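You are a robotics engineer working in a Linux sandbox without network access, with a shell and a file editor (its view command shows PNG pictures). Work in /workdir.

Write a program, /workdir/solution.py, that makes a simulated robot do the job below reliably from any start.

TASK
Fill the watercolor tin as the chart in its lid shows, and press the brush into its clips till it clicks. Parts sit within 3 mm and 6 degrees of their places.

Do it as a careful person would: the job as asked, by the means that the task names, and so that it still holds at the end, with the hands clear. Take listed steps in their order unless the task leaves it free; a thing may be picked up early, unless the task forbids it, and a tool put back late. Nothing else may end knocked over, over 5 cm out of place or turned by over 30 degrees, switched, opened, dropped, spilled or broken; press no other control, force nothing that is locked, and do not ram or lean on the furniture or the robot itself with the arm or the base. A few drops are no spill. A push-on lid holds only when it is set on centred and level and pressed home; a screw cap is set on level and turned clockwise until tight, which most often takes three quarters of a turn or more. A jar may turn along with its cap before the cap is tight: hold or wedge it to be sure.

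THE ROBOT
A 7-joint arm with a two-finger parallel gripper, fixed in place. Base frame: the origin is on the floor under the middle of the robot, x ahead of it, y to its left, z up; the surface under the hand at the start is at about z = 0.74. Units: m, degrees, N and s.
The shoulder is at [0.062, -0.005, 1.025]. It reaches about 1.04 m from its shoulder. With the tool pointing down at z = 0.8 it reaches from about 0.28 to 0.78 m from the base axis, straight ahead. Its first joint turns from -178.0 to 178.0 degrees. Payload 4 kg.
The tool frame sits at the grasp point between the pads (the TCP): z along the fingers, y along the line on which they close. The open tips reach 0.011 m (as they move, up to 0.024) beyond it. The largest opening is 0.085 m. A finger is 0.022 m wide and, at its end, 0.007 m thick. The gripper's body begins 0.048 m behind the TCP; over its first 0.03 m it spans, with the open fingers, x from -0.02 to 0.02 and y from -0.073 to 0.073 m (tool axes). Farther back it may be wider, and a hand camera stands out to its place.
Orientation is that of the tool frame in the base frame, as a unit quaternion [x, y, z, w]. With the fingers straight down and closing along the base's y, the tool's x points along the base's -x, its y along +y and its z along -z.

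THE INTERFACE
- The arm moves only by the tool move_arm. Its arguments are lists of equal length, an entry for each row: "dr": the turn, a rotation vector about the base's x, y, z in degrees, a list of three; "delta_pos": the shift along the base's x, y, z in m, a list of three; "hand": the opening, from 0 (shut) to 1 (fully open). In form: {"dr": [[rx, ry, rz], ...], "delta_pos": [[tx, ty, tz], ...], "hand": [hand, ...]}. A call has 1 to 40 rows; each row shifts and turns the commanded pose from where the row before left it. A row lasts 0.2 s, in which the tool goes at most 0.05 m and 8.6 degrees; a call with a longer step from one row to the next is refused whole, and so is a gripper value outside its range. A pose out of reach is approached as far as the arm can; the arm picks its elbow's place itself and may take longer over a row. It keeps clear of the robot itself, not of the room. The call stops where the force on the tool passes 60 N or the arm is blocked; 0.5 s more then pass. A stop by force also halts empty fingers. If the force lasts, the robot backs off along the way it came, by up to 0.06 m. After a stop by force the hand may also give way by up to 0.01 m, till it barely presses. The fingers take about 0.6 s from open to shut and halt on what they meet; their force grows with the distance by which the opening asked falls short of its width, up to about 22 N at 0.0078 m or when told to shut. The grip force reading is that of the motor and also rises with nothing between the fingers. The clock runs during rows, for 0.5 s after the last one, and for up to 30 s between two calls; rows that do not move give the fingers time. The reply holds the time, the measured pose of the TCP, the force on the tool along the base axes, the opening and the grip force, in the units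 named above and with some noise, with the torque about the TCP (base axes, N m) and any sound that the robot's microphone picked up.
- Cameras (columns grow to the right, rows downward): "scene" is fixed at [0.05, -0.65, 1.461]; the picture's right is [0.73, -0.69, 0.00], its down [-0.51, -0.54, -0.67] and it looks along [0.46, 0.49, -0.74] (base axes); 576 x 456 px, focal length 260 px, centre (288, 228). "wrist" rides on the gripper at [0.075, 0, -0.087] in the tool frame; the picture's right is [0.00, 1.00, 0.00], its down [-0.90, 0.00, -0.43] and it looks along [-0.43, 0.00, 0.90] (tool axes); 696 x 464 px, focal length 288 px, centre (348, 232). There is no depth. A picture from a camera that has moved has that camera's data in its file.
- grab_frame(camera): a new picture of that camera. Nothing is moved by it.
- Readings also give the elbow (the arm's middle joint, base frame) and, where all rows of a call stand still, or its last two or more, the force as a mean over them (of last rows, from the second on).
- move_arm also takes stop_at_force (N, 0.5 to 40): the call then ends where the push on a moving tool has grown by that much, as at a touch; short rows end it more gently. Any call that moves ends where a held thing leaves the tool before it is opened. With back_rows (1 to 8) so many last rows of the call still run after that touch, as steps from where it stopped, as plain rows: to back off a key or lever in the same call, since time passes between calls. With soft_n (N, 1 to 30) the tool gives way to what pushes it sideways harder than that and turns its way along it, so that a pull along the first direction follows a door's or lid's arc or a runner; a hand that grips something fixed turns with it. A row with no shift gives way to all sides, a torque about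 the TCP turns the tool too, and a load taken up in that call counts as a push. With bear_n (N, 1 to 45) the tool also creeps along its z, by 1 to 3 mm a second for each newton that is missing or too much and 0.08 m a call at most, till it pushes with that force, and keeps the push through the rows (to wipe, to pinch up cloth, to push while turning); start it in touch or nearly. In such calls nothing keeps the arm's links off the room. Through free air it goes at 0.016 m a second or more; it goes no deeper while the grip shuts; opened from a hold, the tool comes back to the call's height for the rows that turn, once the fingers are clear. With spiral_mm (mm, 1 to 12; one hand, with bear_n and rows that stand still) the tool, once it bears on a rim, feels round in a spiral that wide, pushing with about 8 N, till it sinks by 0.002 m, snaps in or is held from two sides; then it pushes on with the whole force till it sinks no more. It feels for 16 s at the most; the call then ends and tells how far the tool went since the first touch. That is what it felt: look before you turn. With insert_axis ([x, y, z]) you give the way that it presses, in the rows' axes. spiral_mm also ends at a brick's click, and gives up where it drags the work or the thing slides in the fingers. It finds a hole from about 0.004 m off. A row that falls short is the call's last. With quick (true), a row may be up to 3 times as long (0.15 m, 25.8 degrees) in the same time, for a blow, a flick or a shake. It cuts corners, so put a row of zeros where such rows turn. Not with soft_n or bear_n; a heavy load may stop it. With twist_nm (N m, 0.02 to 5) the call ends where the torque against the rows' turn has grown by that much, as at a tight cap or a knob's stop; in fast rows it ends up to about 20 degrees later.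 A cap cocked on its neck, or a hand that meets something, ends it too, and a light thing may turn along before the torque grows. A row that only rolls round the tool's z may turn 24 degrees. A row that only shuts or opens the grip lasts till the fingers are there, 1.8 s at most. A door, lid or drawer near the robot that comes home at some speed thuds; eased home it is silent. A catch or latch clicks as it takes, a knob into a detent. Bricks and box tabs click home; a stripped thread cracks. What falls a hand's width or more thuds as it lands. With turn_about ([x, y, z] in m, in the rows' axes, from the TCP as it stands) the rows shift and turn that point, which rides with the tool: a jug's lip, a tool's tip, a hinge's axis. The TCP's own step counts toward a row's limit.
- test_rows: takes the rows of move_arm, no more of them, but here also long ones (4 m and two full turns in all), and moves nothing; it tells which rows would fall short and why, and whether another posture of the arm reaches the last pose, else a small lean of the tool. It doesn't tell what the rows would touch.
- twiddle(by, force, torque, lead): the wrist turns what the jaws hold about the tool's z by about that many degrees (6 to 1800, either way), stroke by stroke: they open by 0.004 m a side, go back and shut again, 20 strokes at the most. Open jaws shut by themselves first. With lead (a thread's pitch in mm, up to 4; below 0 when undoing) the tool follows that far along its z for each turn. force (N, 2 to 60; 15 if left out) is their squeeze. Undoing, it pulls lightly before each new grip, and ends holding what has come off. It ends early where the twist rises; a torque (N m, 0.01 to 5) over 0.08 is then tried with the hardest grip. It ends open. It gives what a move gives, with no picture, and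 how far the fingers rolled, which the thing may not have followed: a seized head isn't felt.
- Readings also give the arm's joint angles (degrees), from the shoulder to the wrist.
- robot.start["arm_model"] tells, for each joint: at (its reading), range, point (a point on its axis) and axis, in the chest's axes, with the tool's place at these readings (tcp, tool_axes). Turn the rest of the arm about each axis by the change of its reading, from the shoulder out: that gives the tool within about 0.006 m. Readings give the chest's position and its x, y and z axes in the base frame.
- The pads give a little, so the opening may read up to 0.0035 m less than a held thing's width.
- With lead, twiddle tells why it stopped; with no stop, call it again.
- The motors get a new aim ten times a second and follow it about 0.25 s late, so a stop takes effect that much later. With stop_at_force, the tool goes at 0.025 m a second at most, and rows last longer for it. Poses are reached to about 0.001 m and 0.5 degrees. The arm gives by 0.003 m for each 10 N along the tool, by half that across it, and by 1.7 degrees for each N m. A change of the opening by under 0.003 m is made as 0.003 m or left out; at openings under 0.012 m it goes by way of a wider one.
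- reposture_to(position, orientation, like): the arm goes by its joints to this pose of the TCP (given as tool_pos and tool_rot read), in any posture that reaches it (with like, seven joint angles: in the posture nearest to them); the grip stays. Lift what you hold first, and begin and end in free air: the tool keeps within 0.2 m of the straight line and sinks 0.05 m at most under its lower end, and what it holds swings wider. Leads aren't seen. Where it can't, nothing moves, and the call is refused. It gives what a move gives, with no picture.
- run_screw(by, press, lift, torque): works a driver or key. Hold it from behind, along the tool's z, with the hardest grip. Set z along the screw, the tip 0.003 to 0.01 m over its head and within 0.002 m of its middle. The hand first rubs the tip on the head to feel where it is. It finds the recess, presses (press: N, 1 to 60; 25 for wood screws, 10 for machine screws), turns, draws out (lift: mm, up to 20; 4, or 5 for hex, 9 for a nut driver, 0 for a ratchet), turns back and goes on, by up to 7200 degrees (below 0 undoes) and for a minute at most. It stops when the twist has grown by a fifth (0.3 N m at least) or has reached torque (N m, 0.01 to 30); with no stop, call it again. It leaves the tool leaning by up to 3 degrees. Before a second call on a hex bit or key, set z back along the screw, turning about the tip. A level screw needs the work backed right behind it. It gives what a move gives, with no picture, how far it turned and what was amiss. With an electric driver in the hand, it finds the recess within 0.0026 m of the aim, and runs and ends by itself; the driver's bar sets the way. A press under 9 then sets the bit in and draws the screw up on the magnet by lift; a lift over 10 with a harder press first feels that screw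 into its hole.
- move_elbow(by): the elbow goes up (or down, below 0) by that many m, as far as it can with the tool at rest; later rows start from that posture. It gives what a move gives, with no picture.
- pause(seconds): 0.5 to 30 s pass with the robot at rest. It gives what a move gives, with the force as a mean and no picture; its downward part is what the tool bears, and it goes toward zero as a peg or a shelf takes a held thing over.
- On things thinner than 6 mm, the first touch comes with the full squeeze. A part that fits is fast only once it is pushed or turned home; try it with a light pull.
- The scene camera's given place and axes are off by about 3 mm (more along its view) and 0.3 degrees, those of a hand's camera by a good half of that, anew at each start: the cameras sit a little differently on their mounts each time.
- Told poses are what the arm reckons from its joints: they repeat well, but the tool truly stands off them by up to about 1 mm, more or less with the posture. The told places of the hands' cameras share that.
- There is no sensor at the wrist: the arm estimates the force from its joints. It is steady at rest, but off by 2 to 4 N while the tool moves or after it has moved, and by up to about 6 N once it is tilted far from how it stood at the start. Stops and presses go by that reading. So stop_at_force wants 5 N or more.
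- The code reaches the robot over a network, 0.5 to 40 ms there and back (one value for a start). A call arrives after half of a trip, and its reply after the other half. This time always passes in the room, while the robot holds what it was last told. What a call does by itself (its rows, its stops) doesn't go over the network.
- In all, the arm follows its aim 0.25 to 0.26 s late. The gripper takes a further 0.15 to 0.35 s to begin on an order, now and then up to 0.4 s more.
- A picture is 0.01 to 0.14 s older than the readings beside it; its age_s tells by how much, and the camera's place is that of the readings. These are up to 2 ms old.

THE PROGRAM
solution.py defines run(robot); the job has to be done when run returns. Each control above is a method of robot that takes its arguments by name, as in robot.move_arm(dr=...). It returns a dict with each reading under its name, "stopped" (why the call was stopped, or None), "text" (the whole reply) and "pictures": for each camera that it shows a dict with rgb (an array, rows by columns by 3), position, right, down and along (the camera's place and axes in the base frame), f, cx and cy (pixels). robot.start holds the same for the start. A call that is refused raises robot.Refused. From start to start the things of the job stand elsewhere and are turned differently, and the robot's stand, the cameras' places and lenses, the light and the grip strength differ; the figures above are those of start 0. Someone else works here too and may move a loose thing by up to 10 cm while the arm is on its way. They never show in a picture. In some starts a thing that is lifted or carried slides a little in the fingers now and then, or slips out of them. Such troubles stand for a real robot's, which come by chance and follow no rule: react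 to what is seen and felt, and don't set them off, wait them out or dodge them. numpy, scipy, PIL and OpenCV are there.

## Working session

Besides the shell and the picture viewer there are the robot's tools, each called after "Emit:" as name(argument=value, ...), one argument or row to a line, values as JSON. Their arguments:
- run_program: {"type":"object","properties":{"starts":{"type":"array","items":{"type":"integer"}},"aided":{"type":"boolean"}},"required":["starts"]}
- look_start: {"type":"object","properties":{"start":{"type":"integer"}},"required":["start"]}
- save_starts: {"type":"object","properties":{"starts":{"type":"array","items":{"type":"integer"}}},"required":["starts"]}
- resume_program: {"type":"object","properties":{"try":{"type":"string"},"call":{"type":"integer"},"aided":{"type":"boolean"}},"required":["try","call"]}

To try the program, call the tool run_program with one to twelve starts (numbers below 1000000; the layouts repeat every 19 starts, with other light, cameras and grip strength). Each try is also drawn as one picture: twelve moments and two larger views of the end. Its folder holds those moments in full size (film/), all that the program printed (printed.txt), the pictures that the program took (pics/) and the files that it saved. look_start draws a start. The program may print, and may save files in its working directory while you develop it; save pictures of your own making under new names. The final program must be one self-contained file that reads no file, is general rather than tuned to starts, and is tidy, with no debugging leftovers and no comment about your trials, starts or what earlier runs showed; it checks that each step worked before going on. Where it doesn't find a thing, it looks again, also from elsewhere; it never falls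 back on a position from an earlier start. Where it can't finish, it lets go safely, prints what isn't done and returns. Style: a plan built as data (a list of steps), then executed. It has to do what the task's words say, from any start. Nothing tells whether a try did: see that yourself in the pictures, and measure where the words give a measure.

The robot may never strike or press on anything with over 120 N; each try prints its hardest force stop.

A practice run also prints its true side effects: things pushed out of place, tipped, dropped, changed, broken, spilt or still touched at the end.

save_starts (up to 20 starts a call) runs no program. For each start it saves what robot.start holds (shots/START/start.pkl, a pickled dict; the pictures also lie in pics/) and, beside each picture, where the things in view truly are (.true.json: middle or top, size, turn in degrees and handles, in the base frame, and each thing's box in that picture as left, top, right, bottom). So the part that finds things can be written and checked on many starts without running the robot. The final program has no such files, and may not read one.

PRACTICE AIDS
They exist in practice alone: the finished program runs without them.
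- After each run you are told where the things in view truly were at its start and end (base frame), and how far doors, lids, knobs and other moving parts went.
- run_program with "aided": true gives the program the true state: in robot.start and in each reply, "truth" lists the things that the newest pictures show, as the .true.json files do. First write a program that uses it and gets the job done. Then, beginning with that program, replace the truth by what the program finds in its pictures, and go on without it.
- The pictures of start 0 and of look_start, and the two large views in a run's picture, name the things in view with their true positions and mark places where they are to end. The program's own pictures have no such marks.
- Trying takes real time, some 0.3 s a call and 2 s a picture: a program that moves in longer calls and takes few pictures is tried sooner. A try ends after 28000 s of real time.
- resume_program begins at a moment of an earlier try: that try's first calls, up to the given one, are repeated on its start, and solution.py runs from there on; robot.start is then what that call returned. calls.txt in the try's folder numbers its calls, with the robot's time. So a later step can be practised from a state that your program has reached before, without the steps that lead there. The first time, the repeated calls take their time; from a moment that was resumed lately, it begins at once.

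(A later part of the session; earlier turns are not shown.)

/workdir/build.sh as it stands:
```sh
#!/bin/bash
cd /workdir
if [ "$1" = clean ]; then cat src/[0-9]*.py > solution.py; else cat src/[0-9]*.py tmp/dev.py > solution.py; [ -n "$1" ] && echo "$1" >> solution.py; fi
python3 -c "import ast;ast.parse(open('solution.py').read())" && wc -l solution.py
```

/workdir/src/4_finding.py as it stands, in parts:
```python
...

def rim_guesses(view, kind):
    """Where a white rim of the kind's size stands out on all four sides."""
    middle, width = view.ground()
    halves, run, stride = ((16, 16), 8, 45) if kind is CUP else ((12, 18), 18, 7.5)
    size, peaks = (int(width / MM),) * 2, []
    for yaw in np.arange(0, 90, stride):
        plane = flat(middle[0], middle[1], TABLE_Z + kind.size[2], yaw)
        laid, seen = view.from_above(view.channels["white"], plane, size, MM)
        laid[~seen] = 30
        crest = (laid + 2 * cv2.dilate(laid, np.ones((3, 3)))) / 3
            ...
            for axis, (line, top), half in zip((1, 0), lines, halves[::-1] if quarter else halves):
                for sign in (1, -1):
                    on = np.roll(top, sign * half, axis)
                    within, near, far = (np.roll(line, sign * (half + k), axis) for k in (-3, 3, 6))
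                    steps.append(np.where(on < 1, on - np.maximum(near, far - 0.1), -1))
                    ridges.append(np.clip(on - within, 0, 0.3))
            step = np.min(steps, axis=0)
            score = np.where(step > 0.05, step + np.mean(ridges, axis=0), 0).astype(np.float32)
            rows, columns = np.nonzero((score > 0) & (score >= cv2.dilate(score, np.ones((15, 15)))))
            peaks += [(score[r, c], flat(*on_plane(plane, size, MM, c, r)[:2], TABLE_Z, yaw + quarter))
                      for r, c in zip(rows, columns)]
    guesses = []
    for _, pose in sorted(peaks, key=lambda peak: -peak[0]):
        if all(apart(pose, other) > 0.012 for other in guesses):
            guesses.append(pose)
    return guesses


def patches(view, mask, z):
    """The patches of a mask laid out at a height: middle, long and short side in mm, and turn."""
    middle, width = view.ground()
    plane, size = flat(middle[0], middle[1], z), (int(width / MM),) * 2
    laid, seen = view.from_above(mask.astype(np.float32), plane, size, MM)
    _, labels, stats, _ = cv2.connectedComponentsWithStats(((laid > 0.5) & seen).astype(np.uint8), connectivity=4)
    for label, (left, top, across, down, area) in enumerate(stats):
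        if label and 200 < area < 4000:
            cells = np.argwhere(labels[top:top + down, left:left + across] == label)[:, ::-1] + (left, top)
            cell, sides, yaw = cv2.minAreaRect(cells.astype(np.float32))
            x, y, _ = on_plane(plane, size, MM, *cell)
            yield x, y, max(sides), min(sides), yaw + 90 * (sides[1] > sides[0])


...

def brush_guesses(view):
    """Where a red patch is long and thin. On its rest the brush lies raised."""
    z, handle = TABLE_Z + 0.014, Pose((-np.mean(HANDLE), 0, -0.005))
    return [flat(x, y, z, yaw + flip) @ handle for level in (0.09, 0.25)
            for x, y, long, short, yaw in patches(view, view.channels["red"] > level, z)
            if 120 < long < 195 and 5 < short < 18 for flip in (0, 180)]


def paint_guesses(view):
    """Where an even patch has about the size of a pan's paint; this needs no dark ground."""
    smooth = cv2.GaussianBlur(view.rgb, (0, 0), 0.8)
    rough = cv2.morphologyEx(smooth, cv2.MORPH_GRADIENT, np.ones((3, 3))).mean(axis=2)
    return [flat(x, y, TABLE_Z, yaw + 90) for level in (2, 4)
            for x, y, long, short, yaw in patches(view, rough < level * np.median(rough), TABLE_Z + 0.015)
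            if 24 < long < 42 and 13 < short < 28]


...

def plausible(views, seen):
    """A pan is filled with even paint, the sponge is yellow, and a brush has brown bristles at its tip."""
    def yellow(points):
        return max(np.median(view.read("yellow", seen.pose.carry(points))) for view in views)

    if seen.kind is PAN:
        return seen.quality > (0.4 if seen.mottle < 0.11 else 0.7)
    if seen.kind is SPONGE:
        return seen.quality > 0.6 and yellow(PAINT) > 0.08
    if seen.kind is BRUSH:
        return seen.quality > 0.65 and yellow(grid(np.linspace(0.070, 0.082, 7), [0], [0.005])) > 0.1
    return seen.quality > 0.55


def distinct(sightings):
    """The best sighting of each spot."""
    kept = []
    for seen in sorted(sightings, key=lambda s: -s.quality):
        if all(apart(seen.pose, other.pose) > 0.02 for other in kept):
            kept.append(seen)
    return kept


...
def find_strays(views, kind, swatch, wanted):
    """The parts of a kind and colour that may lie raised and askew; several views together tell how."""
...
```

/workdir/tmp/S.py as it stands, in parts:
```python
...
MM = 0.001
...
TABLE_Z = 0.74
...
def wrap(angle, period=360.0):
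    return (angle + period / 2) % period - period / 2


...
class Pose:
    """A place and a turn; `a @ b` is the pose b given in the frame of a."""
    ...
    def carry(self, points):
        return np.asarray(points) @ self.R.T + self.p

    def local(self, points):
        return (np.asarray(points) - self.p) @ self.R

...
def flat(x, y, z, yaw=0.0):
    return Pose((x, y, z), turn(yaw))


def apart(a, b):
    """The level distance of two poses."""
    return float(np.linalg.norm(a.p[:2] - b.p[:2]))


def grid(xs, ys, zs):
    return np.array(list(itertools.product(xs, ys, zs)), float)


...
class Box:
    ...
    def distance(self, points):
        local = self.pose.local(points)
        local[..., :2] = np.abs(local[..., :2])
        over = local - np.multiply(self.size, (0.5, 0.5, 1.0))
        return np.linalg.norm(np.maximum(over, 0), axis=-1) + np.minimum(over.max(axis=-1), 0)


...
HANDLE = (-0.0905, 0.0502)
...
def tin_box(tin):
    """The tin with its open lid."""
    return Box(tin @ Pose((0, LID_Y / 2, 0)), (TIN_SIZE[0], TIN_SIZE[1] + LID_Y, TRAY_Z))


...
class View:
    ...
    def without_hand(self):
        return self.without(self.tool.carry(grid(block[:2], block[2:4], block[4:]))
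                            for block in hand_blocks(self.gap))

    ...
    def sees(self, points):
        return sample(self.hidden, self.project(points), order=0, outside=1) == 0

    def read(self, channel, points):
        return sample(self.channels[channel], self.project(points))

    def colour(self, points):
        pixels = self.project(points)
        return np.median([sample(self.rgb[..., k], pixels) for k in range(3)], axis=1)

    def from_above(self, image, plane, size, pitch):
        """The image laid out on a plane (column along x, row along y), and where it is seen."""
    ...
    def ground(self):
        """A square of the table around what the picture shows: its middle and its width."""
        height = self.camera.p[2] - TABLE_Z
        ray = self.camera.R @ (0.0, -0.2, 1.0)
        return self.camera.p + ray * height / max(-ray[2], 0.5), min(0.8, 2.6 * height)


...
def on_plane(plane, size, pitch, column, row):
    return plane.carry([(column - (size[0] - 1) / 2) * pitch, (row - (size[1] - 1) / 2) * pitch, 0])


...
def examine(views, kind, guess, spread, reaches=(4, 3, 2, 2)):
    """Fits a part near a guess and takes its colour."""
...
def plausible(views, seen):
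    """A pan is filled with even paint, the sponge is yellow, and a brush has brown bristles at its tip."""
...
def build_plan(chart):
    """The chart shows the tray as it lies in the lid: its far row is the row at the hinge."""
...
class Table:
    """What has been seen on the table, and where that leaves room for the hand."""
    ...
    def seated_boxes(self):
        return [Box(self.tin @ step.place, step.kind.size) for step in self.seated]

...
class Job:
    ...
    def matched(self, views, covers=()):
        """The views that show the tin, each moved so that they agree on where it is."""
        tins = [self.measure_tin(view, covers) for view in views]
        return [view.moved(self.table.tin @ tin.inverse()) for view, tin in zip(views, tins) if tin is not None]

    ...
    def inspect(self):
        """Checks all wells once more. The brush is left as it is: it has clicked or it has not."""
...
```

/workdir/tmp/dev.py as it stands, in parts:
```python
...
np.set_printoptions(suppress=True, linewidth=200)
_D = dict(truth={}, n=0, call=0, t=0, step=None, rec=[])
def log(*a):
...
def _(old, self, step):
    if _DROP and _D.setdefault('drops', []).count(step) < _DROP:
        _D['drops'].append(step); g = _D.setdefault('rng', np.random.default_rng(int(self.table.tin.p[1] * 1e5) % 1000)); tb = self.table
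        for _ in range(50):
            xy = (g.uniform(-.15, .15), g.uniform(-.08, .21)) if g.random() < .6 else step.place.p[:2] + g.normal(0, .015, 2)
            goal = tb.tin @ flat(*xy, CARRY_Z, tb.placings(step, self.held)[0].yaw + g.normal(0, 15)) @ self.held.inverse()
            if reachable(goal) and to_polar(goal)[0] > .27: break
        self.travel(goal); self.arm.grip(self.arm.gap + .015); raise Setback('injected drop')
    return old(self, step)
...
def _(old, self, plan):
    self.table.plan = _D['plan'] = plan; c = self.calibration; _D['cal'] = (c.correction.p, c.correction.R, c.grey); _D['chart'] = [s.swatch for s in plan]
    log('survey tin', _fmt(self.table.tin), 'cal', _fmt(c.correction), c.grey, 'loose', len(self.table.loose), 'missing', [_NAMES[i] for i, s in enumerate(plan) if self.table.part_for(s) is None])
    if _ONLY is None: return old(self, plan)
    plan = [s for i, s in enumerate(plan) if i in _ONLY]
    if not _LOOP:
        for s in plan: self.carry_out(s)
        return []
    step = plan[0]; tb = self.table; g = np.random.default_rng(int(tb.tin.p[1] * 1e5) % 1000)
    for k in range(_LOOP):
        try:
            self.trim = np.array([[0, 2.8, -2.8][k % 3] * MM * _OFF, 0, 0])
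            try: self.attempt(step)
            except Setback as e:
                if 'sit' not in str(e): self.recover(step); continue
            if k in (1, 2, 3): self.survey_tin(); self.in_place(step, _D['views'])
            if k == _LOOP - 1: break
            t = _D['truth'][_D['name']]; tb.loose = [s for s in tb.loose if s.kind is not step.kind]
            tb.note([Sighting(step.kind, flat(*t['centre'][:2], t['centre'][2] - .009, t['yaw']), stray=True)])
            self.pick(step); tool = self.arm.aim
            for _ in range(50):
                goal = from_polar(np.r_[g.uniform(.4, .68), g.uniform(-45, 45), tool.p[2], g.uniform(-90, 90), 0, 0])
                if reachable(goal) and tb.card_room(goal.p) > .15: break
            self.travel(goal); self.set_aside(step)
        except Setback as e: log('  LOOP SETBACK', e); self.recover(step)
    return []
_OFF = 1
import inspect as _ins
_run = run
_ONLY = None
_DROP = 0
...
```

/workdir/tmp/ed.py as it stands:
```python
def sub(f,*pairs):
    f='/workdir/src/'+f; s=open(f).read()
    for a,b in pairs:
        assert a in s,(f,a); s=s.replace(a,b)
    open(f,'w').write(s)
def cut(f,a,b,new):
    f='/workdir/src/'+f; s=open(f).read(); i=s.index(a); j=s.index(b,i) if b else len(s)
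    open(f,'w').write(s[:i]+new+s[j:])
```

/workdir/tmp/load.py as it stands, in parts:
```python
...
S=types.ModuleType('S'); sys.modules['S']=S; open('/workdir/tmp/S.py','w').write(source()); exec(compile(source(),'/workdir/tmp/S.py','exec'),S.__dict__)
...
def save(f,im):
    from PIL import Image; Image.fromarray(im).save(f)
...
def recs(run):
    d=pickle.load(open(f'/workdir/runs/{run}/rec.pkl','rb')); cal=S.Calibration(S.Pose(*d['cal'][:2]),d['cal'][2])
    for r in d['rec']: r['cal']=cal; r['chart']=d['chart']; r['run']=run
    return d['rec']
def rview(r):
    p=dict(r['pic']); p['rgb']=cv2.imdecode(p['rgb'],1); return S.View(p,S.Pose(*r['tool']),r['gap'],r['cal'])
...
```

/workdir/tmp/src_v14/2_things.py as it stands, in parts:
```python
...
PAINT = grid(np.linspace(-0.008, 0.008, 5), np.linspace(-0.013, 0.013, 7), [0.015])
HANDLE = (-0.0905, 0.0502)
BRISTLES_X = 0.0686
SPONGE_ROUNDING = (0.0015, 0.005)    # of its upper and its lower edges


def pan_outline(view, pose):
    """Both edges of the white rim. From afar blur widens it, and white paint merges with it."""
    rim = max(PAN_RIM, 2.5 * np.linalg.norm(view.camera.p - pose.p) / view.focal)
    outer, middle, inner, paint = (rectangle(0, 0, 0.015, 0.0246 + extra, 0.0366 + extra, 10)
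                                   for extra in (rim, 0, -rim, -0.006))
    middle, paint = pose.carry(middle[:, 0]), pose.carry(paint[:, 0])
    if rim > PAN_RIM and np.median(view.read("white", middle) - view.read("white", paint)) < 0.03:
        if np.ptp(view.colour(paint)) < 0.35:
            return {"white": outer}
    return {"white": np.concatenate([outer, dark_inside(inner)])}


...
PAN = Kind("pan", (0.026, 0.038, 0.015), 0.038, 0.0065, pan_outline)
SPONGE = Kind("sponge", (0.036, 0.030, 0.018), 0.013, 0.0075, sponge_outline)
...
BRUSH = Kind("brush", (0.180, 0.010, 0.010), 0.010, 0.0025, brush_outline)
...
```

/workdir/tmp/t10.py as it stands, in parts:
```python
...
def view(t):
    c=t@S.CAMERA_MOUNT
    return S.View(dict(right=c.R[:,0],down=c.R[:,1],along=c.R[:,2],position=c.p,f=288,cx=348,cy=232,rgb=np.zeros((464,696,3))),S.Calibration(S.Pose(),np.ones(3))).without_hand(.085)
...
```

View /workdir/tmp/o.png

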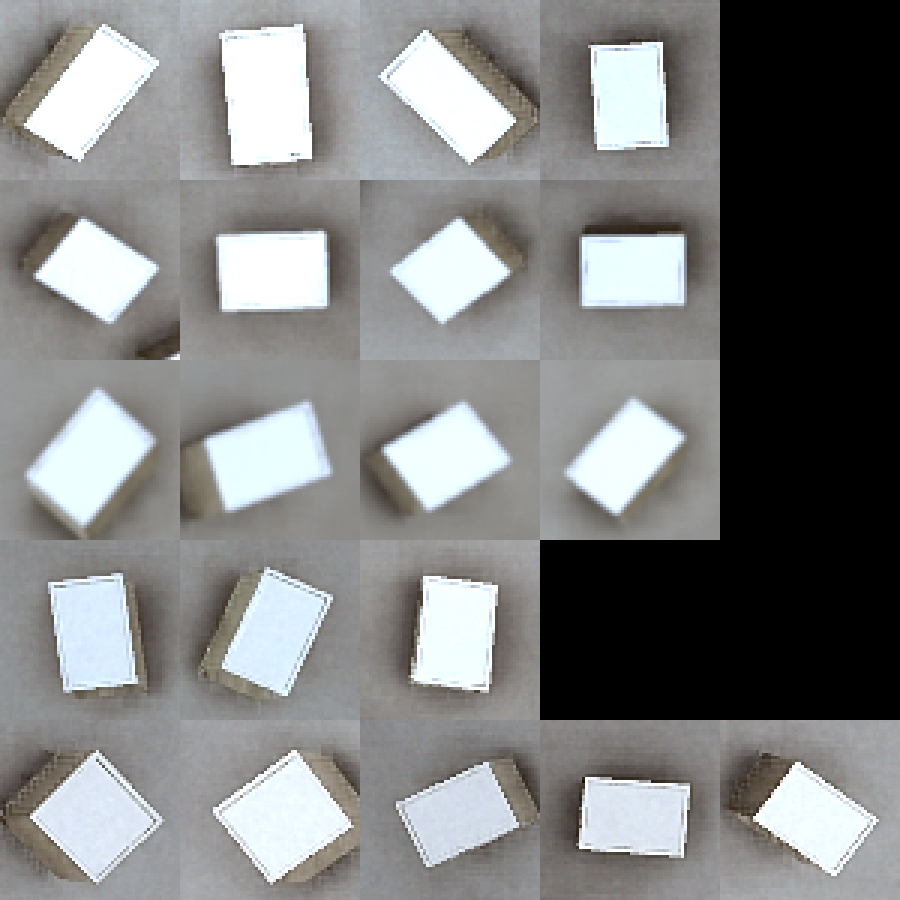

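```bash
cd /workdir/tmp && python3 - <<'E'
from ed import sub
sub('2_things.py',("""        if np.ptp(view.colour(paint)) < 0.35:
""","""        colour = view.colour(paint)
        if np.ptp(colour) < 0.33 * colour.mean():
"""))
E
cat t28.py; cat > t45.py <<'E'
from load import *
R=recs('023_start56'); print([ (r['n'],r['tag']) for r in R if 106<r['n']<116])
G=[r for r in R if r['tag']=='tin107']
job=S.Job.__new__(S.Job); job.table=S.Table(S.Pose(*G[0]['tin']),None); plan=S.build_plan(G[0]['chart']); job.table.seated=[plan[i] for i in G[0]['seated']]
V=job.matched([rview(r).without_hand() for r in G]); P=S.flat(.68,.007,.743,-102)
s=S.examine(V,S.BRUSH,P,(4,4,4,10,10,10),(7,5,4,3,2,2)); print(len(V),s.middle,s.pose.yaw,s.pose.tilt,s.quality,S.plausible(V,s))
T=[]
for v in V[3:5]:
    pl=S.flat(.66,.03,.748,-110); a,_=v.from_above(v.rgb,pl,(600,300),.0005); b,_=v.from_above(v.channels['red'],pl,(600,300),.0005)
    T.append(np.hstack([np.clip(a*140,0,255),np.repeat(np.clip(b*400,0,255)[...,None],3,2)]).astype(np.uint8)[::-1])
save('o.png',np.vstack(T))
E
python3 t45.py
```

```text
from load import *
import sys,os,time,itertools
from multiprocessing import Pool
class J(S.Job):
    def __init__(s): pass
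def work(a):
    run,tag=a; R=[r for r in recs(run) if r['tag']==tag]
    if len(R)<6: return
    r=R[-1]; name=r['name']; tr={}
    for x in R: tr.update(x['truth'] or {})
    if name not in tr or 'watercolor tin' not in tr: return
    plan=S.build_plan(r['chart']); step=plan[NAMES.index(name)]; t=tr[name]; tt=tr['watercolor tin']
    j=J(); j.table=tb=S.Table(S.flat(*tt['centre'][:2],.74,tt['yaw']),None,plan); tb.seated=[plan[i] for i in r['seated'] if plan[i] is not step]
    views=j.matched([rview(x).without_hand() for x in R]); tin=S.tin_box(tb.tin); seated=[b.pose.p for b in tb.seated_boxes()]
    t0=time.process_time()
    F=S.find_strays(views,step.kind,step.swatch,lambda p: tin.distance(p)<0.025 and all(np.linalg.norm(p-q)>0.011 for q in seated))
    loc=tb.tin.local(t['centre'])*1000
    return f"{run[4:]} {tag} {name[:9]} v{len(views)} true {loc.round()} tilt {t['tilt']} cpu {time.process_time()-t0:.0f} | "+' ; '.join(f"err {1000*np.linalg.norm(s.middle-t['centre']):.1f} t{s.pose.tilt:.0f} q{s.quality:.2f} m{s.unlike(step.swatch) if step.kind is S.PAN else 0:.2f} {'S' if s.stray else 'T'}" for s in F)
J_=[]
for run in sys.argv[1:]:
    R=recs(run); seen=set()
    for tag,g in itertools.groupby(R,key=lambda r:r['tag']):
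        g=list(g); tr={}
        for x in g: tr.update(x['truth'] or {})
        t=tr.get(g[0]['name']); tt=tr.get('watercolor tin')
        if not tag.startswith('tin') or not t or not tt: continue
        key=(g[0]['name'],tuple(np.round(np.array(t['centre'])/0.004)))
        if key in seen or S.tin_box(S.flat(*tt['centre'][:2],.74,tt['yaw'])).distance(np.array(t['centre']))>0.03: continue
        seen.add(key); J_.append((run,tag))
for o in Pool(2).imap(work,J_):
    if o: print(o)
[(107, 'approach'), (108, 'tin107'), (109, 'tin107'), (110, 'tin107'), (111, 'tin107'), (112, 'tin107'), (113, 'tin107'), (114, 'look_from'), (115, 'look_from')]
6 [0.67969646 0.00719346 0.74897565] -101.50155709189164 1.0347405967717989 0.9805555555555555 True
```

View /workdir/tmp/o.png

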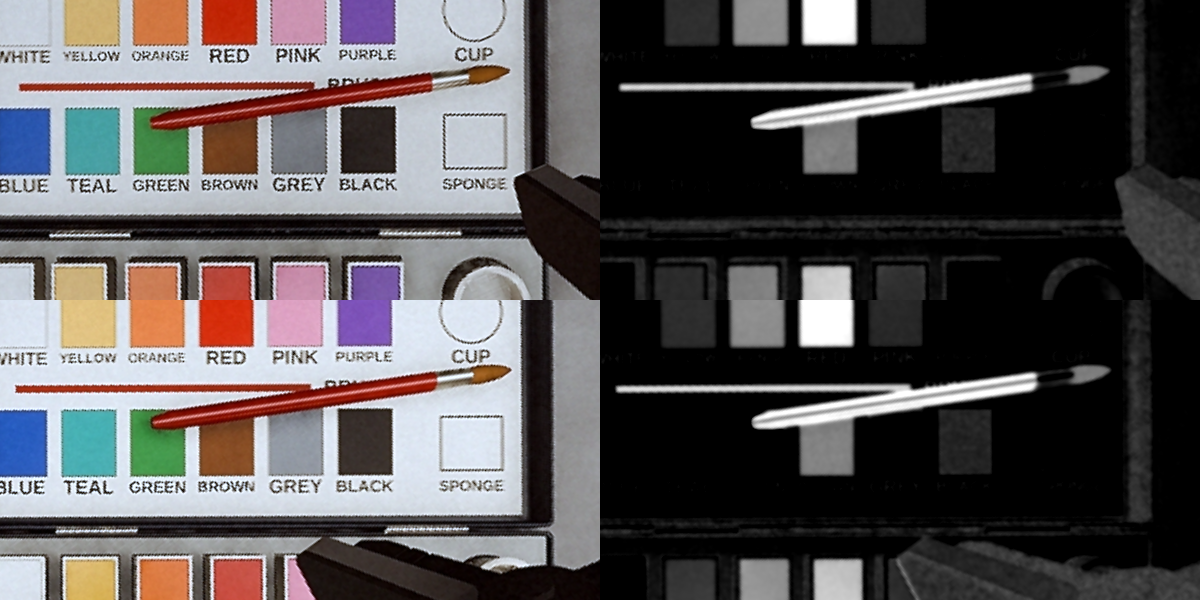

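```bash
cd /workdir/tmp && python3 - <<'E'
from ed import sub, cut
sub('4_finding.py',
('''def rim_guesses(view, kind):
''','''def summits(score, plane, pitch):
    """The local maxima above 0 of a score that lies on a plane, each as its value and its pose."""
    rows, columns = np.nonzero((score > 0) & (score >= cv2.dilate(score, np.ones((15, 15)))))
    return [(score[row, column], Pose(on_plane(plane, score.shape[::-1], pitch, column, row), plane.R))
            for row, column in zip(rows, columns)]


def highest(peaks):
    """The pose of the highest peak at each spot."""
    poses = []
    for _, pose in sorted(peaks, key=lambda peak: -peak[0]):
        if all(apart(pose, other) > 0.012 for other in poses):
            poses.append(pose)
    return poses


def rim_guesses(view, kind):
'''))
cut('4_finding.py',"            rows, columns = np.nonzero((score > 0)","def patches(",
'''            foot = flat(0, 0, -kind.size[2], quarter)
            peaks += [(value, pose @ foot) for value, pose in summits(score, plane, MM)]
    return highest(peaks)


''')
cut('4_finding.py',"def brush_guesses","def paint_guesses",
'''def brush_guesses(view):
    """Where a strip of the handle's size is redder than what lies around it. On its rest it lies raised."""
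    middle, width = view.ground()
    size, peaks = (int(width / (2 * MM)),) * 2, []
    for yaw in range(0, 180, 3):
        plane = flat(middle[0], middle[1], TABLE_Z + 0.014, yaw)
        laid, seen = view.from_above(view.channels["red"], plane, size, 2 * MM)
        laid = np.clip(laid * seen, 0, 0.4)
        peaks += summits(cv2.blur(laid, (71, 5)) - cv2.blur(laid, (79, 11)) - 0.08, plane, 2 * MM)
    return [pose @ flat(0, 0, -0.005, flip) @ Pose((-np.mean(HANDLE), 0, 0))
            for pose in highest(peaks) for flip in (0, 180)]


''')
E
cat > t46.py <<'E'
from load import *
import sys,os,time,itertools
from multiprocessing import Pool
class J(S.Job):
    def __init__(s): pass
def work(a):
    run,tag=a; R=[r for r in recs(run) if r['tag']==tag]
    if len(R)<6: return
    r=R[-1]; tr={}
    for x in R: tr.update(x['truth'] or {})
    plan=S.build_plan(r['chart']); t=tr.get('watercolor brush')
    j=J(); j.table=tb=S.Table(S.Pose(*r['tin']),None); tb.seated=[plan[i] for i in r['seated'] if i!=14]
    views=j.matched([rview(x).without_hand() for x in R]); tin=S.tin_box(tb.tin); seated=[b.pose.p for b in tb.seated_boxes()]
    t0=time.process_time()
    F=S.find_strays(views,S.BRUSH,None,lambda p: tin.distance(p)<0.025 and all(np.linalg.norm(p-q)>0.011 for q in seated))
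    F.sort(key=lambda s:-s.quality)
    return f"{run[4:]} {tag} v{len(views)} true {t and (tb.tin.local(t['centre'])*1000).round()} {t and t['tilt']} cpu {time.process_time()-t0:.0f} n{len(F)} | "+' ; '.join(f"{(tb.tin.local(s.middle)*1000).round()} y{S.wrap(s.pose.yaw-tb.tin.yaw):.0f} t{s.pose.tilt:.0f} q{s.quality:.2f}" for s in F[:1]+F[1:][-1:])
J_=[]
for run in [os.path.basename(r) for a in sys.argv[1:] for r in sorted(glob.glob('/workdir/runs/'+a))]:
    try: R=recs(run)
    except Exception: continue
    tags=[tag for tag,g in itertools.groupby(R,key=lambda r:r['tag'] if r['name']=='watercolor brush' else '') if tag.startswith('tin')]
    J_+=[(run,t) for t in tags[:3]]
for o in Pool(2).imap(work,J_):
    if o: print(o)
E
time timeout 500 python3 t46.py '023_start5[46]' '01[3-9]*' '020*'
```

```text
start54 tin85 v6 true None None cpu 3 n12 | [-30.  -0.  18.] y-0 t0 q0.96 ; [-31.   0.  20.] y180 t2 q0.70
start56 tin107 v6 true None None cpu 5 n4 | [ 37. 140.   9.] y8 t6 q0.99 ; [ 37. 140.   9.] y8 t2 q0.98
start56 tin126 v6 true None None cpu 5 n4 | [ 37. 140.   9.] y8 t5 q0.98 ; [ 37. 140.   9.] y8 t4 q0.98
start56 tin145 v6 true None None cpu 5 n5 | [ 37. 140.   9.] y8 t6 q0.98 ; [ 37. 140.   9.] y8 t4 q0.98
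start23 tin86 v6 true [-31.   0.  17.] 11 cpu 4 n11 | [-30.  -0.  19.] y0 t1 q0.95 ; [-30.  -0.  19.] y0 t3 q0.81
start26 tin84 v6 true [-30.  -1.  17.] 11 cpu 3 n9 | [-30.  -0.  19.] y0 t1 q0.93 ; [-30.  -0.  19.] y0 t1 q0.93
start27 tin80 v6 true [-31.   1.  17.] 12 cpu 3 n8 | [-30.  -0.  18.] y0 t0 q0.95 ; [-30.  -0.  18.] y0 t1 q0.95
start28 tin87 v6 true [-30.  -0.  17.] 14 cpu 3 n10 | [-30.  -0.  19.] y-0 t4 q0.96 ; [-30.  -0.  19.] y-0 t12 q0.95
start29 tin85 v6 true [-30.  -1.  17.] 11 cpu 3 n7 | [-30.  -0.  19.] y-0 t6 q0.95 ; [-30.  -0.  19.] y-0 t3 q0.94
start31 tin87 v6 true [-29.   0.  17.] 11 cpu 3 n9 | [-30.  -0.  19.] y0 t1 q0.93 ; [-30.  -0.  19.] y0 t1 q0.93
start32 tin86 v6 true [-30.  -0.  17.] 12 cpu 3 n7 | [-30.  -0.  18.] y0 t0 q0.96 ; [-30.  -0.  18.] y0 t1 q0.96
start33 tin87 v6 true [-30.  -1.  17.] 13 cpu 3 n8 | [-30.  -0.  19.] y-0 t5 q0.95 ; [-30.  -0.  19.] y-0 t7 q0.95
real	0m31.501s
user	0m54.570s
sys	0m0.979s
```

```bash
cd /workdir/tmp && time timeout 550 python3 t41.py '02[12]*' '012*' '013*'; timeout 100 python3 t25.py '02[12]*'; python3 t44.py | cut -c1-100 | head -13
```

```text
cpu 10.821749248833331
pan ['0.3:1.00', '0.35:0.98', '0.4:1.00', '0.45:1.00', '0.5:1.00', '0.55:0.00', '0.6:1.00']
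white ['0.3:1.00', '0.35:1.00', '0.4:1.00', '0.45:1.00', '0.5:1.00']
sponge ['0.3:1.00', '0.35:0.97', '0.4:1.00', '0.45:1.00', '0.5:1.00', '0.55:0.00']
cup ['0.3:1.00', '0.35:1.00', '0.4:1.00', '0.45:1.00', '0.5:1.00', '0.55:0.00']
brush ['0.3:1.00', '0.35:1.00', '0.4:1.00']
white q [0.92 0.97 1.   1.  ]
grey q [0.88 0.88 0.96 1.  ]
black q [0.99 1.   1.   1.  ]
yellow w q [0.8  0.88 0.96 1.  ]
small q [0.64 0.72 0.83 1.  ]
yellow l q [0.78 0.8  0.84 1.  ]
maxcpu 12.602949437
radius [0.31804402 0.62805054 0.8302173  0.9372433 ] bearing [-55.25567493  55.15511467]
false 40
021_start23 4 brush [ 0.33   0.     0.741  0.405  0.428 -0.444  0.264]
021_start23 4 brush [ 0.335  0.     0.667  0.398  0.536 -0.445  0.202]
021_start23 4 brush [ 0.329  0.     0.667  0.387  0.496 -0.444  0.221]
021_start23 4 brush [ 0.327  0.     0.667  0.408  0.474 -0.444  0.234]
021_start23 4 brush [ 0.369  0.     0.667  0.455  0.638 -0.444  0.187]
021_start23 10 brush [ 0.531  0.     0.72   0.204  0.84  -0.395  0.262]
021_start23 12 brush [ 0.329  0.     1.     0.554  0.471 -0.41   0.21 ]
021_start34 11 brush [ 0.467  0.     0.736  0.129  0.579 -0.595  0.18 ]
021_start35 10 brush [ 0.396  0.     0.667  0.229  0.698 -0.24   0.016]
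021_start35 11 brush [ 0.469  0.     0.717  0.126  0.576 -0.598  0.211]
021_start35 11 brush [ 0.328  0.     0.708  0.271  0.698 -0.233  0.01 ]
021_start38 9 brush [0.476 0.    0.698 0.147 0.584 0.595 0.194]
022_start38 0 pan [0.415 0.    0.65  0.025 0.152 0.207 0.315]
022_start38 9 brush [0.476 0.    0.717 0.148 0.586 0.595 0.193]
022_start39 8 sponge [0.479 0.    0.646 0.351 0.734 0.226 0.009]
022_start45 11 brush [ 0.468  0.     0.717  0.139  0.57  -0.595  0.318]
022_start46 10 brush [ 0.405  0.     0.673  0.373  0.706 -0.253  0.008]
012_start21 8 brush [0.506 0.    0.667 0.147 0.411 0.84  0.274]
012_start21 8 brush [0.513 0.    0.667 0.196 0.369 0.84  0.285]
012_start23 4 brush [ 0.329  0.     0.741  0.401  0.43  -0.444  0.263]
012_start23 4 brush [ 0.335  0.     0.667  0.4    0.536 -0.445  0.202]
012_start23 4 brush [ 0.329  0.     0.667  0.378  0.495 -0.445  0.222]
012_start23 4 brush [ 0.369  0.     0.667  0.455  0.637 -0.444  0.187]
012_start23 10 brush [ 0.549  0.     0.717  0.213  0.892 -0.396  0.308]
012_start23 10 brush [ 0.53   0.     0.712  0.211  0.832 -0.396  0.256]
012_start23 12 brush [ 0.329  0.     1.     0.561  0.472 -0.41   0.209]
012_start28 8 brush [0.518 0.    0.667 0.219 0.356 0.842 0.372]
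012_start30 2 pan [0.583 0.    0.75  0.033 0.392 0.337 0.005]
012_start30 11 brush [ 0.469  0.     0.698  0.115  0.577 -0.594  0.138]
012_start31 9 brush [0.473 0.    0.698 0.147 0.584 0.594 0.269]
013_start23 4 brush [ 0.329  0.     0.741  0.398  0.429 -0.444  0.263]
013_start23 4 brush [ 0.369  0.     0.704  0.45   0.637 -0.444  0.187]
013_start23 4 brush [ 0.333  0.     0.667  0.405  0.527 -0.445  0.206]
013_start23 4 brush [ 0.328  0.     0.667  0.394  0.487 -0.445  0.226]
013_start23 10 brush [ 0.532  0.     0.698  0.21   0.838 -0.396  0.261]
013_start27 10 brush [ 0.41   0.     0.673  0.355  0.708 -0.258  0.013]
013_start27 11 brush [ 0.329  0.     0.741  0.276  0.707 -0.253  0.008]
013_start29 9 brush [0.477 0.    0.66  0.144 0.59  0.598 0.239]
013_start31 9 brush [0.474 0.    0.66  0.147 0.584 0.594 0.269]
013_start33 8 brush [0.515 0.    0.667 0.207 0.359 0.843 0.324]
pan  target 205 / 205 q pct [0.84 1.   1.  ] mottle [0.08 0.14] err [ 0.3 -0.1  1.4 -0. ] [0.6 0.5 0.3 0.3]
pan white target 20 / 20 q pct [1. 1. 1.] mottle [0.04 0.04] err [-0.1  0.   0.8 -0. ] [0.5 0.5 0.1 0.3]
pan   122 / 178 q pct [0.85 0.98 1.  ] mottle [0.05 0.07] err [ 0.2 -0.1  1.2 -0.1] [0.7 0.9 0.4 0.3]
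sponge  target 23 / 23 q pct [0.8  0.88 1.  ] mottle [0.12 0.15] err [ 0.3 -0.1  0.1  0.1] [0.6 0.5 0.1 0.4]
sponge   23 / 26 q pct [0.85 0.92 0.98] mottle [0.19 0.22] err [ 0.4 -0.1  0.1  0.3] [0.5 0.7 0.1 0.3]
cup  target 17 / 17 q pct [0.88 0.92 0.99] mottle [0.29 0.3 ] err [ 0.1 -0.1  0.1 10.4] [ 0.4  0.7  0.1 53.8]
cup   15 / 15 q pct [0.88 0.89 0.96] mottle [0.28 0.32] err [  0.3  -0.    0.1 -12.8] [ 0.8  0.9  0.1 57.2]
brush  target 16 / 16 q pct [0.88 0.88 0.97] mottle [0.34 0.36] err [-0.1 -0.   0.2 -0. ] [0.6 0.5 0.2 0.3]
brush   3 / 3 q pct [0.82 0.84 0.92] mottle [0.51 0.53] err [-0.2 -0.9  0.1 -0.1] [0.5 0.9 0.1 0.2]
021_start34 54 FALSE sponge [0.667 0.053 0.195 0.229 0.749 0.182]
021_start38 42 FALSE brush [ 0.66   0.335  0.718 -0.388  0.754  0.012]
022_start39 58 FALSE pan [0.712 0.361 0.848 0.422 0.748 0.115]
022_start43 14 FALSE brush [ 0.653  0.358  0.712 -0.274  0.754  0.01 ]
022_start43 56 FALSE brush [ 0.692  0.581  0.71  -0.276  0.754  0.011]
47 1 d 0.42 guess [(0.2, -3)] q 1.0 [(1.0, 0.01)] rim-paint -0.038 col [1.75 1.96 2.22] edges 40
47 2 d 0.34 guess [(1.1, 4)] q 1.0 [(1.0, 0.0)] rim-paint -0.137 col [1.81 2.03 2.29] edges 40
47 3 d 0.43 guess [(3.1, -3)] q 1.0 [(1.0, 0.01)] rim-paint -0.044 col [1.71 1.91 2.16] edges 40
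47 5 d 0.34 guess [(1.8, 4)] q 1.0 [(1.0, 0.01)] rim-paint -0.192 col [1.57 1.74 1.93] edges 40
48 1 d 0.41 guess [(1.5, -1)] q 1.0 [(1.0, 0.01)] rim-paint -0.129 col [1.66 1.83 2.07] edges 40
48 2 d 0.34 guess [(0.3, -1)] q 1.0 [(1.0, 0.01)] rim-paint -0.091 col [1.71 1.87 2.1 ] edges 40
48 3 d 0.42 guess [(1.1, -1)] q 1.0 [(1.0, 0.0)] rim-paint -0.114 col [1.63 1.8  2.05] edges 40
48 5 d 0.36 guess [(1.0, -1)] q 1.0 [(1.0, 0.0)] rim-paint -0.121 col [1.58 1.74 1.96] edges 40
50 4 d 0.37 guess [(2.1, 2)] q 1.0 [(1.0, 0.0)] rim-paint -0.109 col [1.59 1.74 1.96] edges 40
50 5 d 0.47 guess [(2.1, 2)] q 1.0 [(1.0, 0.0)] rim-paint -0.11 col [1.55 1.71 1.92] edges 40
50 11 d 0.4 guess [(1.8, 2)] q 1.0 [(1.0, 0.0)] rim-paint -0.101 col [1.62 1.78 1.99] edges 40
50 12 d 0.36 guess [(3.5, 2)] q 1.0 [(1.0, 0.0)] rim-paint -0.18 col [1.63 1.8  2.01] edges 40
54 5 d 0.36 guess [(0.2, 0)] q 1.0 [(1.0, 0.0)] rim-paint -0.067 col [1.45 1.58 1.75] edges 40
real	3m6.235s
user	5m43.346s
sys	0m10.735s
```

```bash
cd /workdir/tmp && python3 - <<'E'
from ed import sub, cut
cut('4_finding.py',"def plausible","def distinct",
'''def plausible(views, seen):
    """A pan is filled with even paint, the sponge is yellow, and the brush has a ferrule and brown bristles."""
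    def tint(view, channel, points):
        points = seen.pose.carry(points)
        return np.median(view.read(channel, points)) if view.sees(points).mean() > 0.5 else math.nan

    if seen.kind is PAN:
        return seen.quality > (0.4 if seen.mottle < 0.11 else 0.7)
    if seen.kind is SPONGE:
        return seen.quality > 0.6 and any(tint(view, "yellow", PAINT) > 0.08 for view in views)
    if seen.kind is BRUSH:
        handle, ferrule, bristles = (grid(np.linspace(x, x + 0.011, 5), [0], [0.005]) for x in BRUSH_BANDS)
        return seen.quality > 0.65 and any(tint(view, "red", handle) - tint(view, "red", ferrule) > 0.15
                                           and tint(view, "yellow", bristles) > 0.1 for view in views)
    return seen.quality > 0.55


''')
sub('2_things.py',("BRISTLES_X = 0.0686\n","BRISTLES_X = 0.0686\nBRUSH_BANDS = (0.036, 0.054, 0.071)    # where a stretch of handle, ferrule and bristles begins\n"))
E
time timeout 550 python3 t41.py '02[12]*' '012*' '013*' | grep -v ' q '; timeout 100 python3 t25.py '02[12]*' | tail -12;  timeout 100 python3 t46.py '023_start56' '013_start2[36]'; timeout 100 python3 t34.py '022*' | tail
```

```text
cpu 10.796481621666668
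pan ['0.3:1.00', '0.35:0.98', '0.4:1.00', '0.45:1.00', '0.5:1.00', '0.55:0.00', '0.6:1.00']
white ['0.3:1.00', '0.35:1.00', '0.4:1.00', '0.45:1.00', '0.5:1.00']
sponge ['0.3:1.00', '0.35:0.97', '0.4:1.00', '0.45:1.00', '0.5:1.00', '0.55:0.00']
cup ['0.3:1.00', '0.35:1.00', '0.4:1.00', '0.45:1.00', '0.5:1.00', '0.55:0.00']
brush ['0.3:1.00', '0.35:0.81', '0.4:1.00']
maxcpu 12.431558362000004
radius [0.31804402 0.62805054 0.8302173  0.9372433 ] bearing [-55.25567493  55.15511467]
false 8
021_start35 10 brush [ 0.396  0.     0.667  0.229  0.698 -0.24   0.016]
021_start35 11 brush [ 0.328  0.     0.708  0.271  0.698 -0.233  0.01 ]
022_start38 0 pan [0.415 0.    0.65  0.025 0.152 0.207 0.315]
022_start39 8 sponge [0.479 0.    0.646 0.351 0.734 0.226 0.009]
022_start46 10 brush [ 0.405  0.     0.673  0.373  0.706 -0.253  0.008]
012_start30 2 pan [0.583 0.    0.75  0.033 0.392 0.337 0.005]
013_start27 10 brush [ 0.41   0.     0.673  0.355  0.708 -0.258  0.013]
013_start27 11 brush [ 0.329  0.     0.741  0.276  0.707 -0.253  0.008]
pan white target 20 / 20 q pct [1. 1. 1.] mottle [0.04 0.04] err [-0.1  0.   0.8 -0. ] [0.5 0.5 0.1 0.3]
pan   122 / 178 q pct [0.85 0.98 1.  ] mottle [0.05 0.07] err [ 0.2 -0.1  1.2 -0.1] [0.7 0.9 0.4 0.3]
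sponge  target 23 / 23 q pct [0.8  0.88 1.  ] mottle [0.12 0.15] err [ 0.3 -0.1  0.1  0.1] [0.6 0.5 0.1 0.4]
sponge   23 / 26 q pct [0.85 0.92 0.98] mottle [0.19 0.22] err [ 0.4 -0.1  0.1  0.3] [0.5 0.7 0.1 0.3]
cup  target 17 / 17 q pct [0.88 0.92 0.99] mottle [0.29 0.3 ] err [ 0.1 -0.1  0.1 10.4] [ 0.4  0.7  0.1 53.8]
cup   15 / 15 q pct [0.88 0.89 0.96] mottle [0.28 0.32] err [  0.3  -0.    0.1 -12.8] [ 0.8  0.9  0.1 57.2]
brush  target 16 / 16 q pct [0.88 0.88 0.97] mottle [0.34 0.36] err [-0.1 -0.   0.2 -0. ] [0.6 0.5 0.2 0.3]
brush   3 / 3 q pct [0.82 0.84 0.92] mottle [0.51 0.53] err [-0.2 -0.9  0.1 -0.1] [0.5 0.9 0.1 0.2]
021_start34 54 FALSE sponge [0.667 0.053 0.195 0.229 0.749 0.182]
022_start39 58 FALSE pan [0.712 0.361 0.848 0.422 0.748 0.115]
022_start43 14 FALSE brush [ 0.653  0.358  0.712 -0.274  0.754  0.01 ]
022_start43 56 FALSE brush [ 0.692  0.581  0.71  -0.276  0.754  0.011]
start56 tin107 v6 true None None cpu 4 n4 | [ 37. 140.   9.] y8 t6 q0.99 ; [ 37. 140.   9.] y8 t2 q0.98
start56 tin126 v6 true None None cpu 4 n4 | [ 37. 140.   9.] y8 t5 q0.98 ; [ 37. 140.   9.] y8 t4 q0.98
start56 tin145 v6 true None None cpu 4 n5 | [ 37. 140.   9.] y8 t6 q0.98 ; [ 37. 140.   9.] y8 t4 q0.98
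start23 tin86 v6 true [-31.   0.  17.] 11 cpu 3 n11 | [-30.  -0.  19.] y0 t1 q0.95 ; [-30.  -0.  19.] y0 t3 q0.81
start26 tin84 v6 true [-30.  -1.  17.] 11 cpu 2 n9 | [-30.  -0.  19.] y0 t1 q0.93 ; [-30.  -0.  19.] y0 t1 q0.93
real	3m6.230s
user	5m42.370s
sys	0m10.849s
multiprocessing.pool.RemoteTraceback: 
"""
Traceback (most recent call last):
  File "/workdir/tmp/t34.py", line 20, in work
    j=J(); j.table=S.Table(S.Pose(*G[-1]['tin']),None,plan); j.table.seated=[plan[i] for i in G[0]['seated']]
                   ~~~~~~~^^^^^^^^^^^^^^^^^^^^^^^^^^^^^^^^^
TypeError: Table.__init__() takes 3 positional arguments but 4 were given
"""

The above exception was the direct cause of the following exception:

Traceback (most recent call last):
  File "/workdir/tmp/t34.py", line 32, in <module>
    O=sum(Pool(2).map(work,runs,1),[]); rows={}
          ~~~~~~~~~~~^^^^^^^^^^^^^
TypeError: Table.__init__() takes 3 positional arguments but 4 were given
```

```bash
cd /workdir && sed -i 's/S.Table(S.Pose(\*G\[-1\]\[.tin.\]),None,plan)/S.Table(S.Pose(*G[-1]["tin"]),None)/' tmp/t34.py && sed -i 's/None,plan)/None)/' tmp/t28.py && python3 - <<'E'
s=open('/workdir/tmp/dev.py').read()
s=s.replace("""    plan = [s for i, s in enumerate(plan) if i in _ONLY]
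""","""    if _PRE: self.inspect()
    plan = [s for i, s in enumerate(plan) if i in _ONLY]
""").replace("_OFF = 1\n","_OFF = 1\n_PRE = 0\n_SEED = 0\n").replace("np.random.default_rng(int(self.table.tin.p[1] * 1e5) % 1000)","np.random.default_rng(int(self.table.tin.p[1] * 1e5) % 1000 + _SEED)")
open('/workdir/tmp/dev.py','w').write(s)
E
sed -n '488,494p' runs/023_start56/calls.txt | cut -c1-150; ./build.sh '_ONLY=[14];_PRE=1;_DROP=10;ATTEMPTS=14'; cd tmp; timeout 200 python3 t34.py '022*' | tail
```

```text
488 660.0 s move_arm
489 660.0 s grab_frame
490 662.1 s move_arm
491 662.1 s grab_frame
492 666.3 s move_arm
493 666.4 s grab_frame
494 667.6 s move_arm
1589 solution.py
cup far empty 0 / 5 xy 0.69/0.86/1.08 z -10.78/-10.37/-10.15 top -9.53/-8.67/-7.87 yaw 5.88/6.75/7.53 q 0.28/0.29/0.30 mot 0.04/0.04/0.04 mis 0.00/0.00/0.00
cup far seated 17 / 17 xy 0.15/0.54/1.01 z 0.46/0.68/1.13 top 0.62/0.96/1.38 yaw -3.58/-0.36/3.68 q 0.82/0.97/1.00 mot 0.05/0.07/0.15 mis 0.00/0.00/0.00
cup near seated 8 / 8 xy 0.15/0.54/0.82 z 0.20/0.69/0.85 top 0.43/0.83/0.99 yaw -0.01/0.00/0.67 q 0.90/0.94/1.00 mot 0.14/0.17/0.22 mis 0.00/0.00/0.00
pan far empty 0 / 46 xy 0.09/1.00/4.99 z -11.51/-9.26/6.81 top -11.05/-5.52/9.69 yaw -2.43/0.24/2.78 q 0.18/0.46/0.69 mot 0.03/0.03/0.09 mis 0.07/0.46/0.76
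pan far seated 218 / 218 xy 0.06/0.42/0.95 z 0.62/1.15/1.99 top 0.99/1.65/3.07 yaw -0.61/-0.02/0.55 q 0.94/1.00/1.00 mot 0.00/0.01/0.06 mis 0.00/0.03/0.12
pan near seated 96 / 96 xy 0.03/0.43/1.21 z 0.40/1.03/1.95 top 0.83/1.72/2.64 yaw -0.64/-0.01/0.70 q 0.75/1.00/1.00 mot 0.00/0.02/0.07 mis 0.01/0.04/0.19
sponge far empty 0 / 5 xy 0.34/2.19/2.42 z -5.81/-2.04/-1.97 top -4.93/-1.59/-1.30 yaw -0.39/0.75/2.13 q 0.08/0.13/0.16 mot 0.04/0.07/0.10 mis 0.00/0.00/0.00
sponge far seated 17 / 17 xy 0.17/0.49/0.75 z -1.57/-0.29/0.26 top -0.42/0.21/0.67 yaw -0.89/0.24/0.62 q 0.93/0.99/1.00 mot 0.04/0.04/0.09 mis 0.00/0.00/0.00
sponge near seated 8 / 8 xy 0.31/0.55/1.00 z -1.52/-0.72/0.06 top -0.56/-0.05/0.88 yaw -0.28/0.28/0.76 q 0.76/0.99/1.00 mot 0.06/0.08/0.15 mis 0.00/0.00/0.00
```

Emit:
resume_program(
  try="023_start56",
  call=491,
  aided=true,
)

```text
start 56: the program ran to its end; ended at 703 s after 30 calls; force stops 0; side effects: none; picture: runs/024_start56/film.png
truly, at the start (base frame, m): watercolor tin middle [0.561, 0.089, 0.75], turned -110.0 degrees; teal watercolor pan middle [0.353, 0.305, 0.747], turned 119.0 degrees; red watercolor pan middle [0.686, 0.341, 0.747], turned 30.0 degrees; black watercolor pan middle [0.537, 0.447, 0.747], turned -163.0 degrees; yellow watercolor pan middle [0.597, 0.364, 0.747], turned 53.0 degrees; pink watercolor pan middle [0.543, 0.311, 0.747], turned 83.0 degrees; brown watercolor pan middle [0.485, 0.29, 0.747], turned 36.0 degrees; green watercolor pan middle [0.536, -0.116, 0.747], turned -91.0 degrees; white watercolor pan middle [0.581, -0.182, 0.747], turned -20.0 degrees; purple watercolor pan middle [0.842, -0.187, 0.747], turned -107.0 degrees; orange watercolor pan middle [0.411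, -0.118, 0.747], turned 174.0 degrees; grey watercolor pan middle [0.585, -0.496, 0.747], turned -122.0 degrees; blue watercolor pan middle [0.784, -0.185, 0.747], turned 16.0 degrees; small mixing cup middle [0.582, -0.281, 0.749], turned 161.0 degrees; yellow lifting sponge middle [0.554, 0.529, 0.749], turned -35.0 degrees; watercolor brush middle [0.688, -0.215, 0.754], turned -62.0 degrees
truly, at the end (base frame, m): watercolor tin middle [0.561, 0.089, 0.75], turned -110.0 degrees; teal watercolor pan middle [0.55, 0.181, 0.753], turned 70.0 degrees; red watercolor pan middle [0.604, 0.088, 0.753], turned 71.0 degrees; black watercolor pan middle [0.503, 0.049, 0.753], turned -110.0 degrees; yellow watercolor pan middle [0.628, 0.154, 0.753], turned 71.0 degrees; pink watercolor pan middle [0.592, 0.055, 0.753], turned 70.0 degrees; brown watercolor pan middle [0.526, 0.116, 0.753], turned 70.0 degrees; green watercolor pan middle [0.539, 0.148, 0.753], turned 70.0 degrees; white watercolor pan middle [0.639, 0.187, 0.753], turned 70.0 degrees; purple watercolor pan middle [0.58, 0.022, 0.753], turned -110.0 degrees; orange watercolor pan middle [0.616, 0.121, 0.753], turned -110.0 degrees; grey watercolor pan middle [0.514, 0.082, 0.753], turned 71.0 degrees; blue watercolor pan middle [0.561, 0.214, 0.753], turned 71.0 degrees; small mixing cup middle [0.562, -0.029, 0.754], turned -97.0 degrees; yellow lifting sponge middle [0.485, -0.002, 0.754], turned 70.0 degrees; watercolor brush middle [0.688, -0.215, 0.754], turned -62.0 degrees
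EXC ag, n=_D['n'], name=_D['name'], pic=pic, tool=(job.arm.pose.p, job.arm.pose.R), gap=job.arm.gap, truth=_D.get('now'), tin=(job.table.tin.p, job.table.tin.R), seated=[_D['plan'].index(s) for s in job.table.seated], **kw))
                                                   ~~^^^^^^^^
KeyError: 'name'
```

```bash
cd /workdir && sed -i "s/_D = dict(truth={}, n=0,/_D = dict(name='', truth={}, n=0,/" tmp/dev.py && ./build.sh '_ONLY=[14];_PRE=1;_DROP=10;ATTEMPTS=14'
```

```text
1589 solution.py
```

Emit:
resume_program(
  try="023_start56",
  call=491,
  aided=true,
)

```text
start 56: the program ran to its end; ended at 1156 s after 362 calls; force stops 2, the hardest at 60 N; side effects: none; picture: runs/025_start56/film.png
truly, at the start (base frame, m): watercolor tin middle [0.561, 0.089, 0.75], turned -110.0 degrees; teal watercolor pan middle [0.353, 0.305, 0.747], turned 119.0 degrees; red watercolor pan middle [0.686, 0.341, 0.747], turned 30.0 degrees; black watercolor pan middle [0.537, 0.447, 0.747], turned -163.0 degrees; yellow watercolor pan middle [0.597, 0.364, 0.747], turned 53.0 degrees; pink watercolor pan middle [0.543, 0.311, 0.747], turned 83.0 degrees; brown watercolor pan middle [0.485, 0.29, 0.747], turned 36.0 degrees; green watercolor pan middle [0.536, -0.116, 0.747], turned -91.0 degrees; white watercolor pan middle [0.581, -0.182, 0.747], turned -20.0 degrees; purple watercolor pan middle [0.842, -0.187, 0.747], turned -107.0 degrees; orange watercolor pan middle [0.411, -0.118, 0.747], turned 174.0 degrees; grey watercolor pan middle [0.585, -0.496, 0.747], turned -122.0 degrees; blue watercolor pan middle [0.784, -0.185, 0.747], turned 16.0 degrees; small mixing cup middle [0.582, -0.281, 0.749], turned 161.0 degrees; yellow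 lifting sponge middle [0.554, 0.529, 0.749], turned -35.0 degrees; watercolor brush middle [0.688, -0.215, 0.754], turned -62.0 degrees
truly, at the end (base frame, m): watercolor tin middle [0.561, 0.089, 0.75], turned -110.0 degrees; teal watercolor pan middle [0.55, 0.181, 0.753], turned 70.0 degrees; red watercolor pan middle [0.604, 0.088, 0.753], turned 71.0 degrees; black watercolor pan middle [0.503, 0.049, 0.753], turned -110.0 degrees; yellow watercolor pan middle [0.627, 0.154, 0.753], turned 71.0 degrees; pink watercolor pan middle [0.592, 0.055, 0.753], turned 70.0 degrees; brown watercolor pan middle [0.527, 0.116, 0.753], turned 70.0 degrees; green watercolor pan middle [0.539, 0.148, 0.753], turned 70.0 degrees; white watercolor pan middle [0.639, 0.187, 0.753], turned 70.0 degrees; purple watercolor pan middle [0.58, 0.022, 0.753], turned -110.0 degrees; orange watercolor pan middle [0.616, 0.121, 0.753], turned -109.0 degrees; grey watercolor pan middle [0.515, 0.082, 0.753], turned 70.0 degrees; blue watercolor pan middle [0.562, 0.214, 0.753], turned 70.0 degrees; small mixing cup middle [0.562, -0.029, 0.754], turned -98.0 degrees; yellow lifting sponge middle [0.485, -0.002, 0.754], turned 70.0 degrees; watercolor brush middle [0.443, 0.167, 0.745], turned -107.0 degrees
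```

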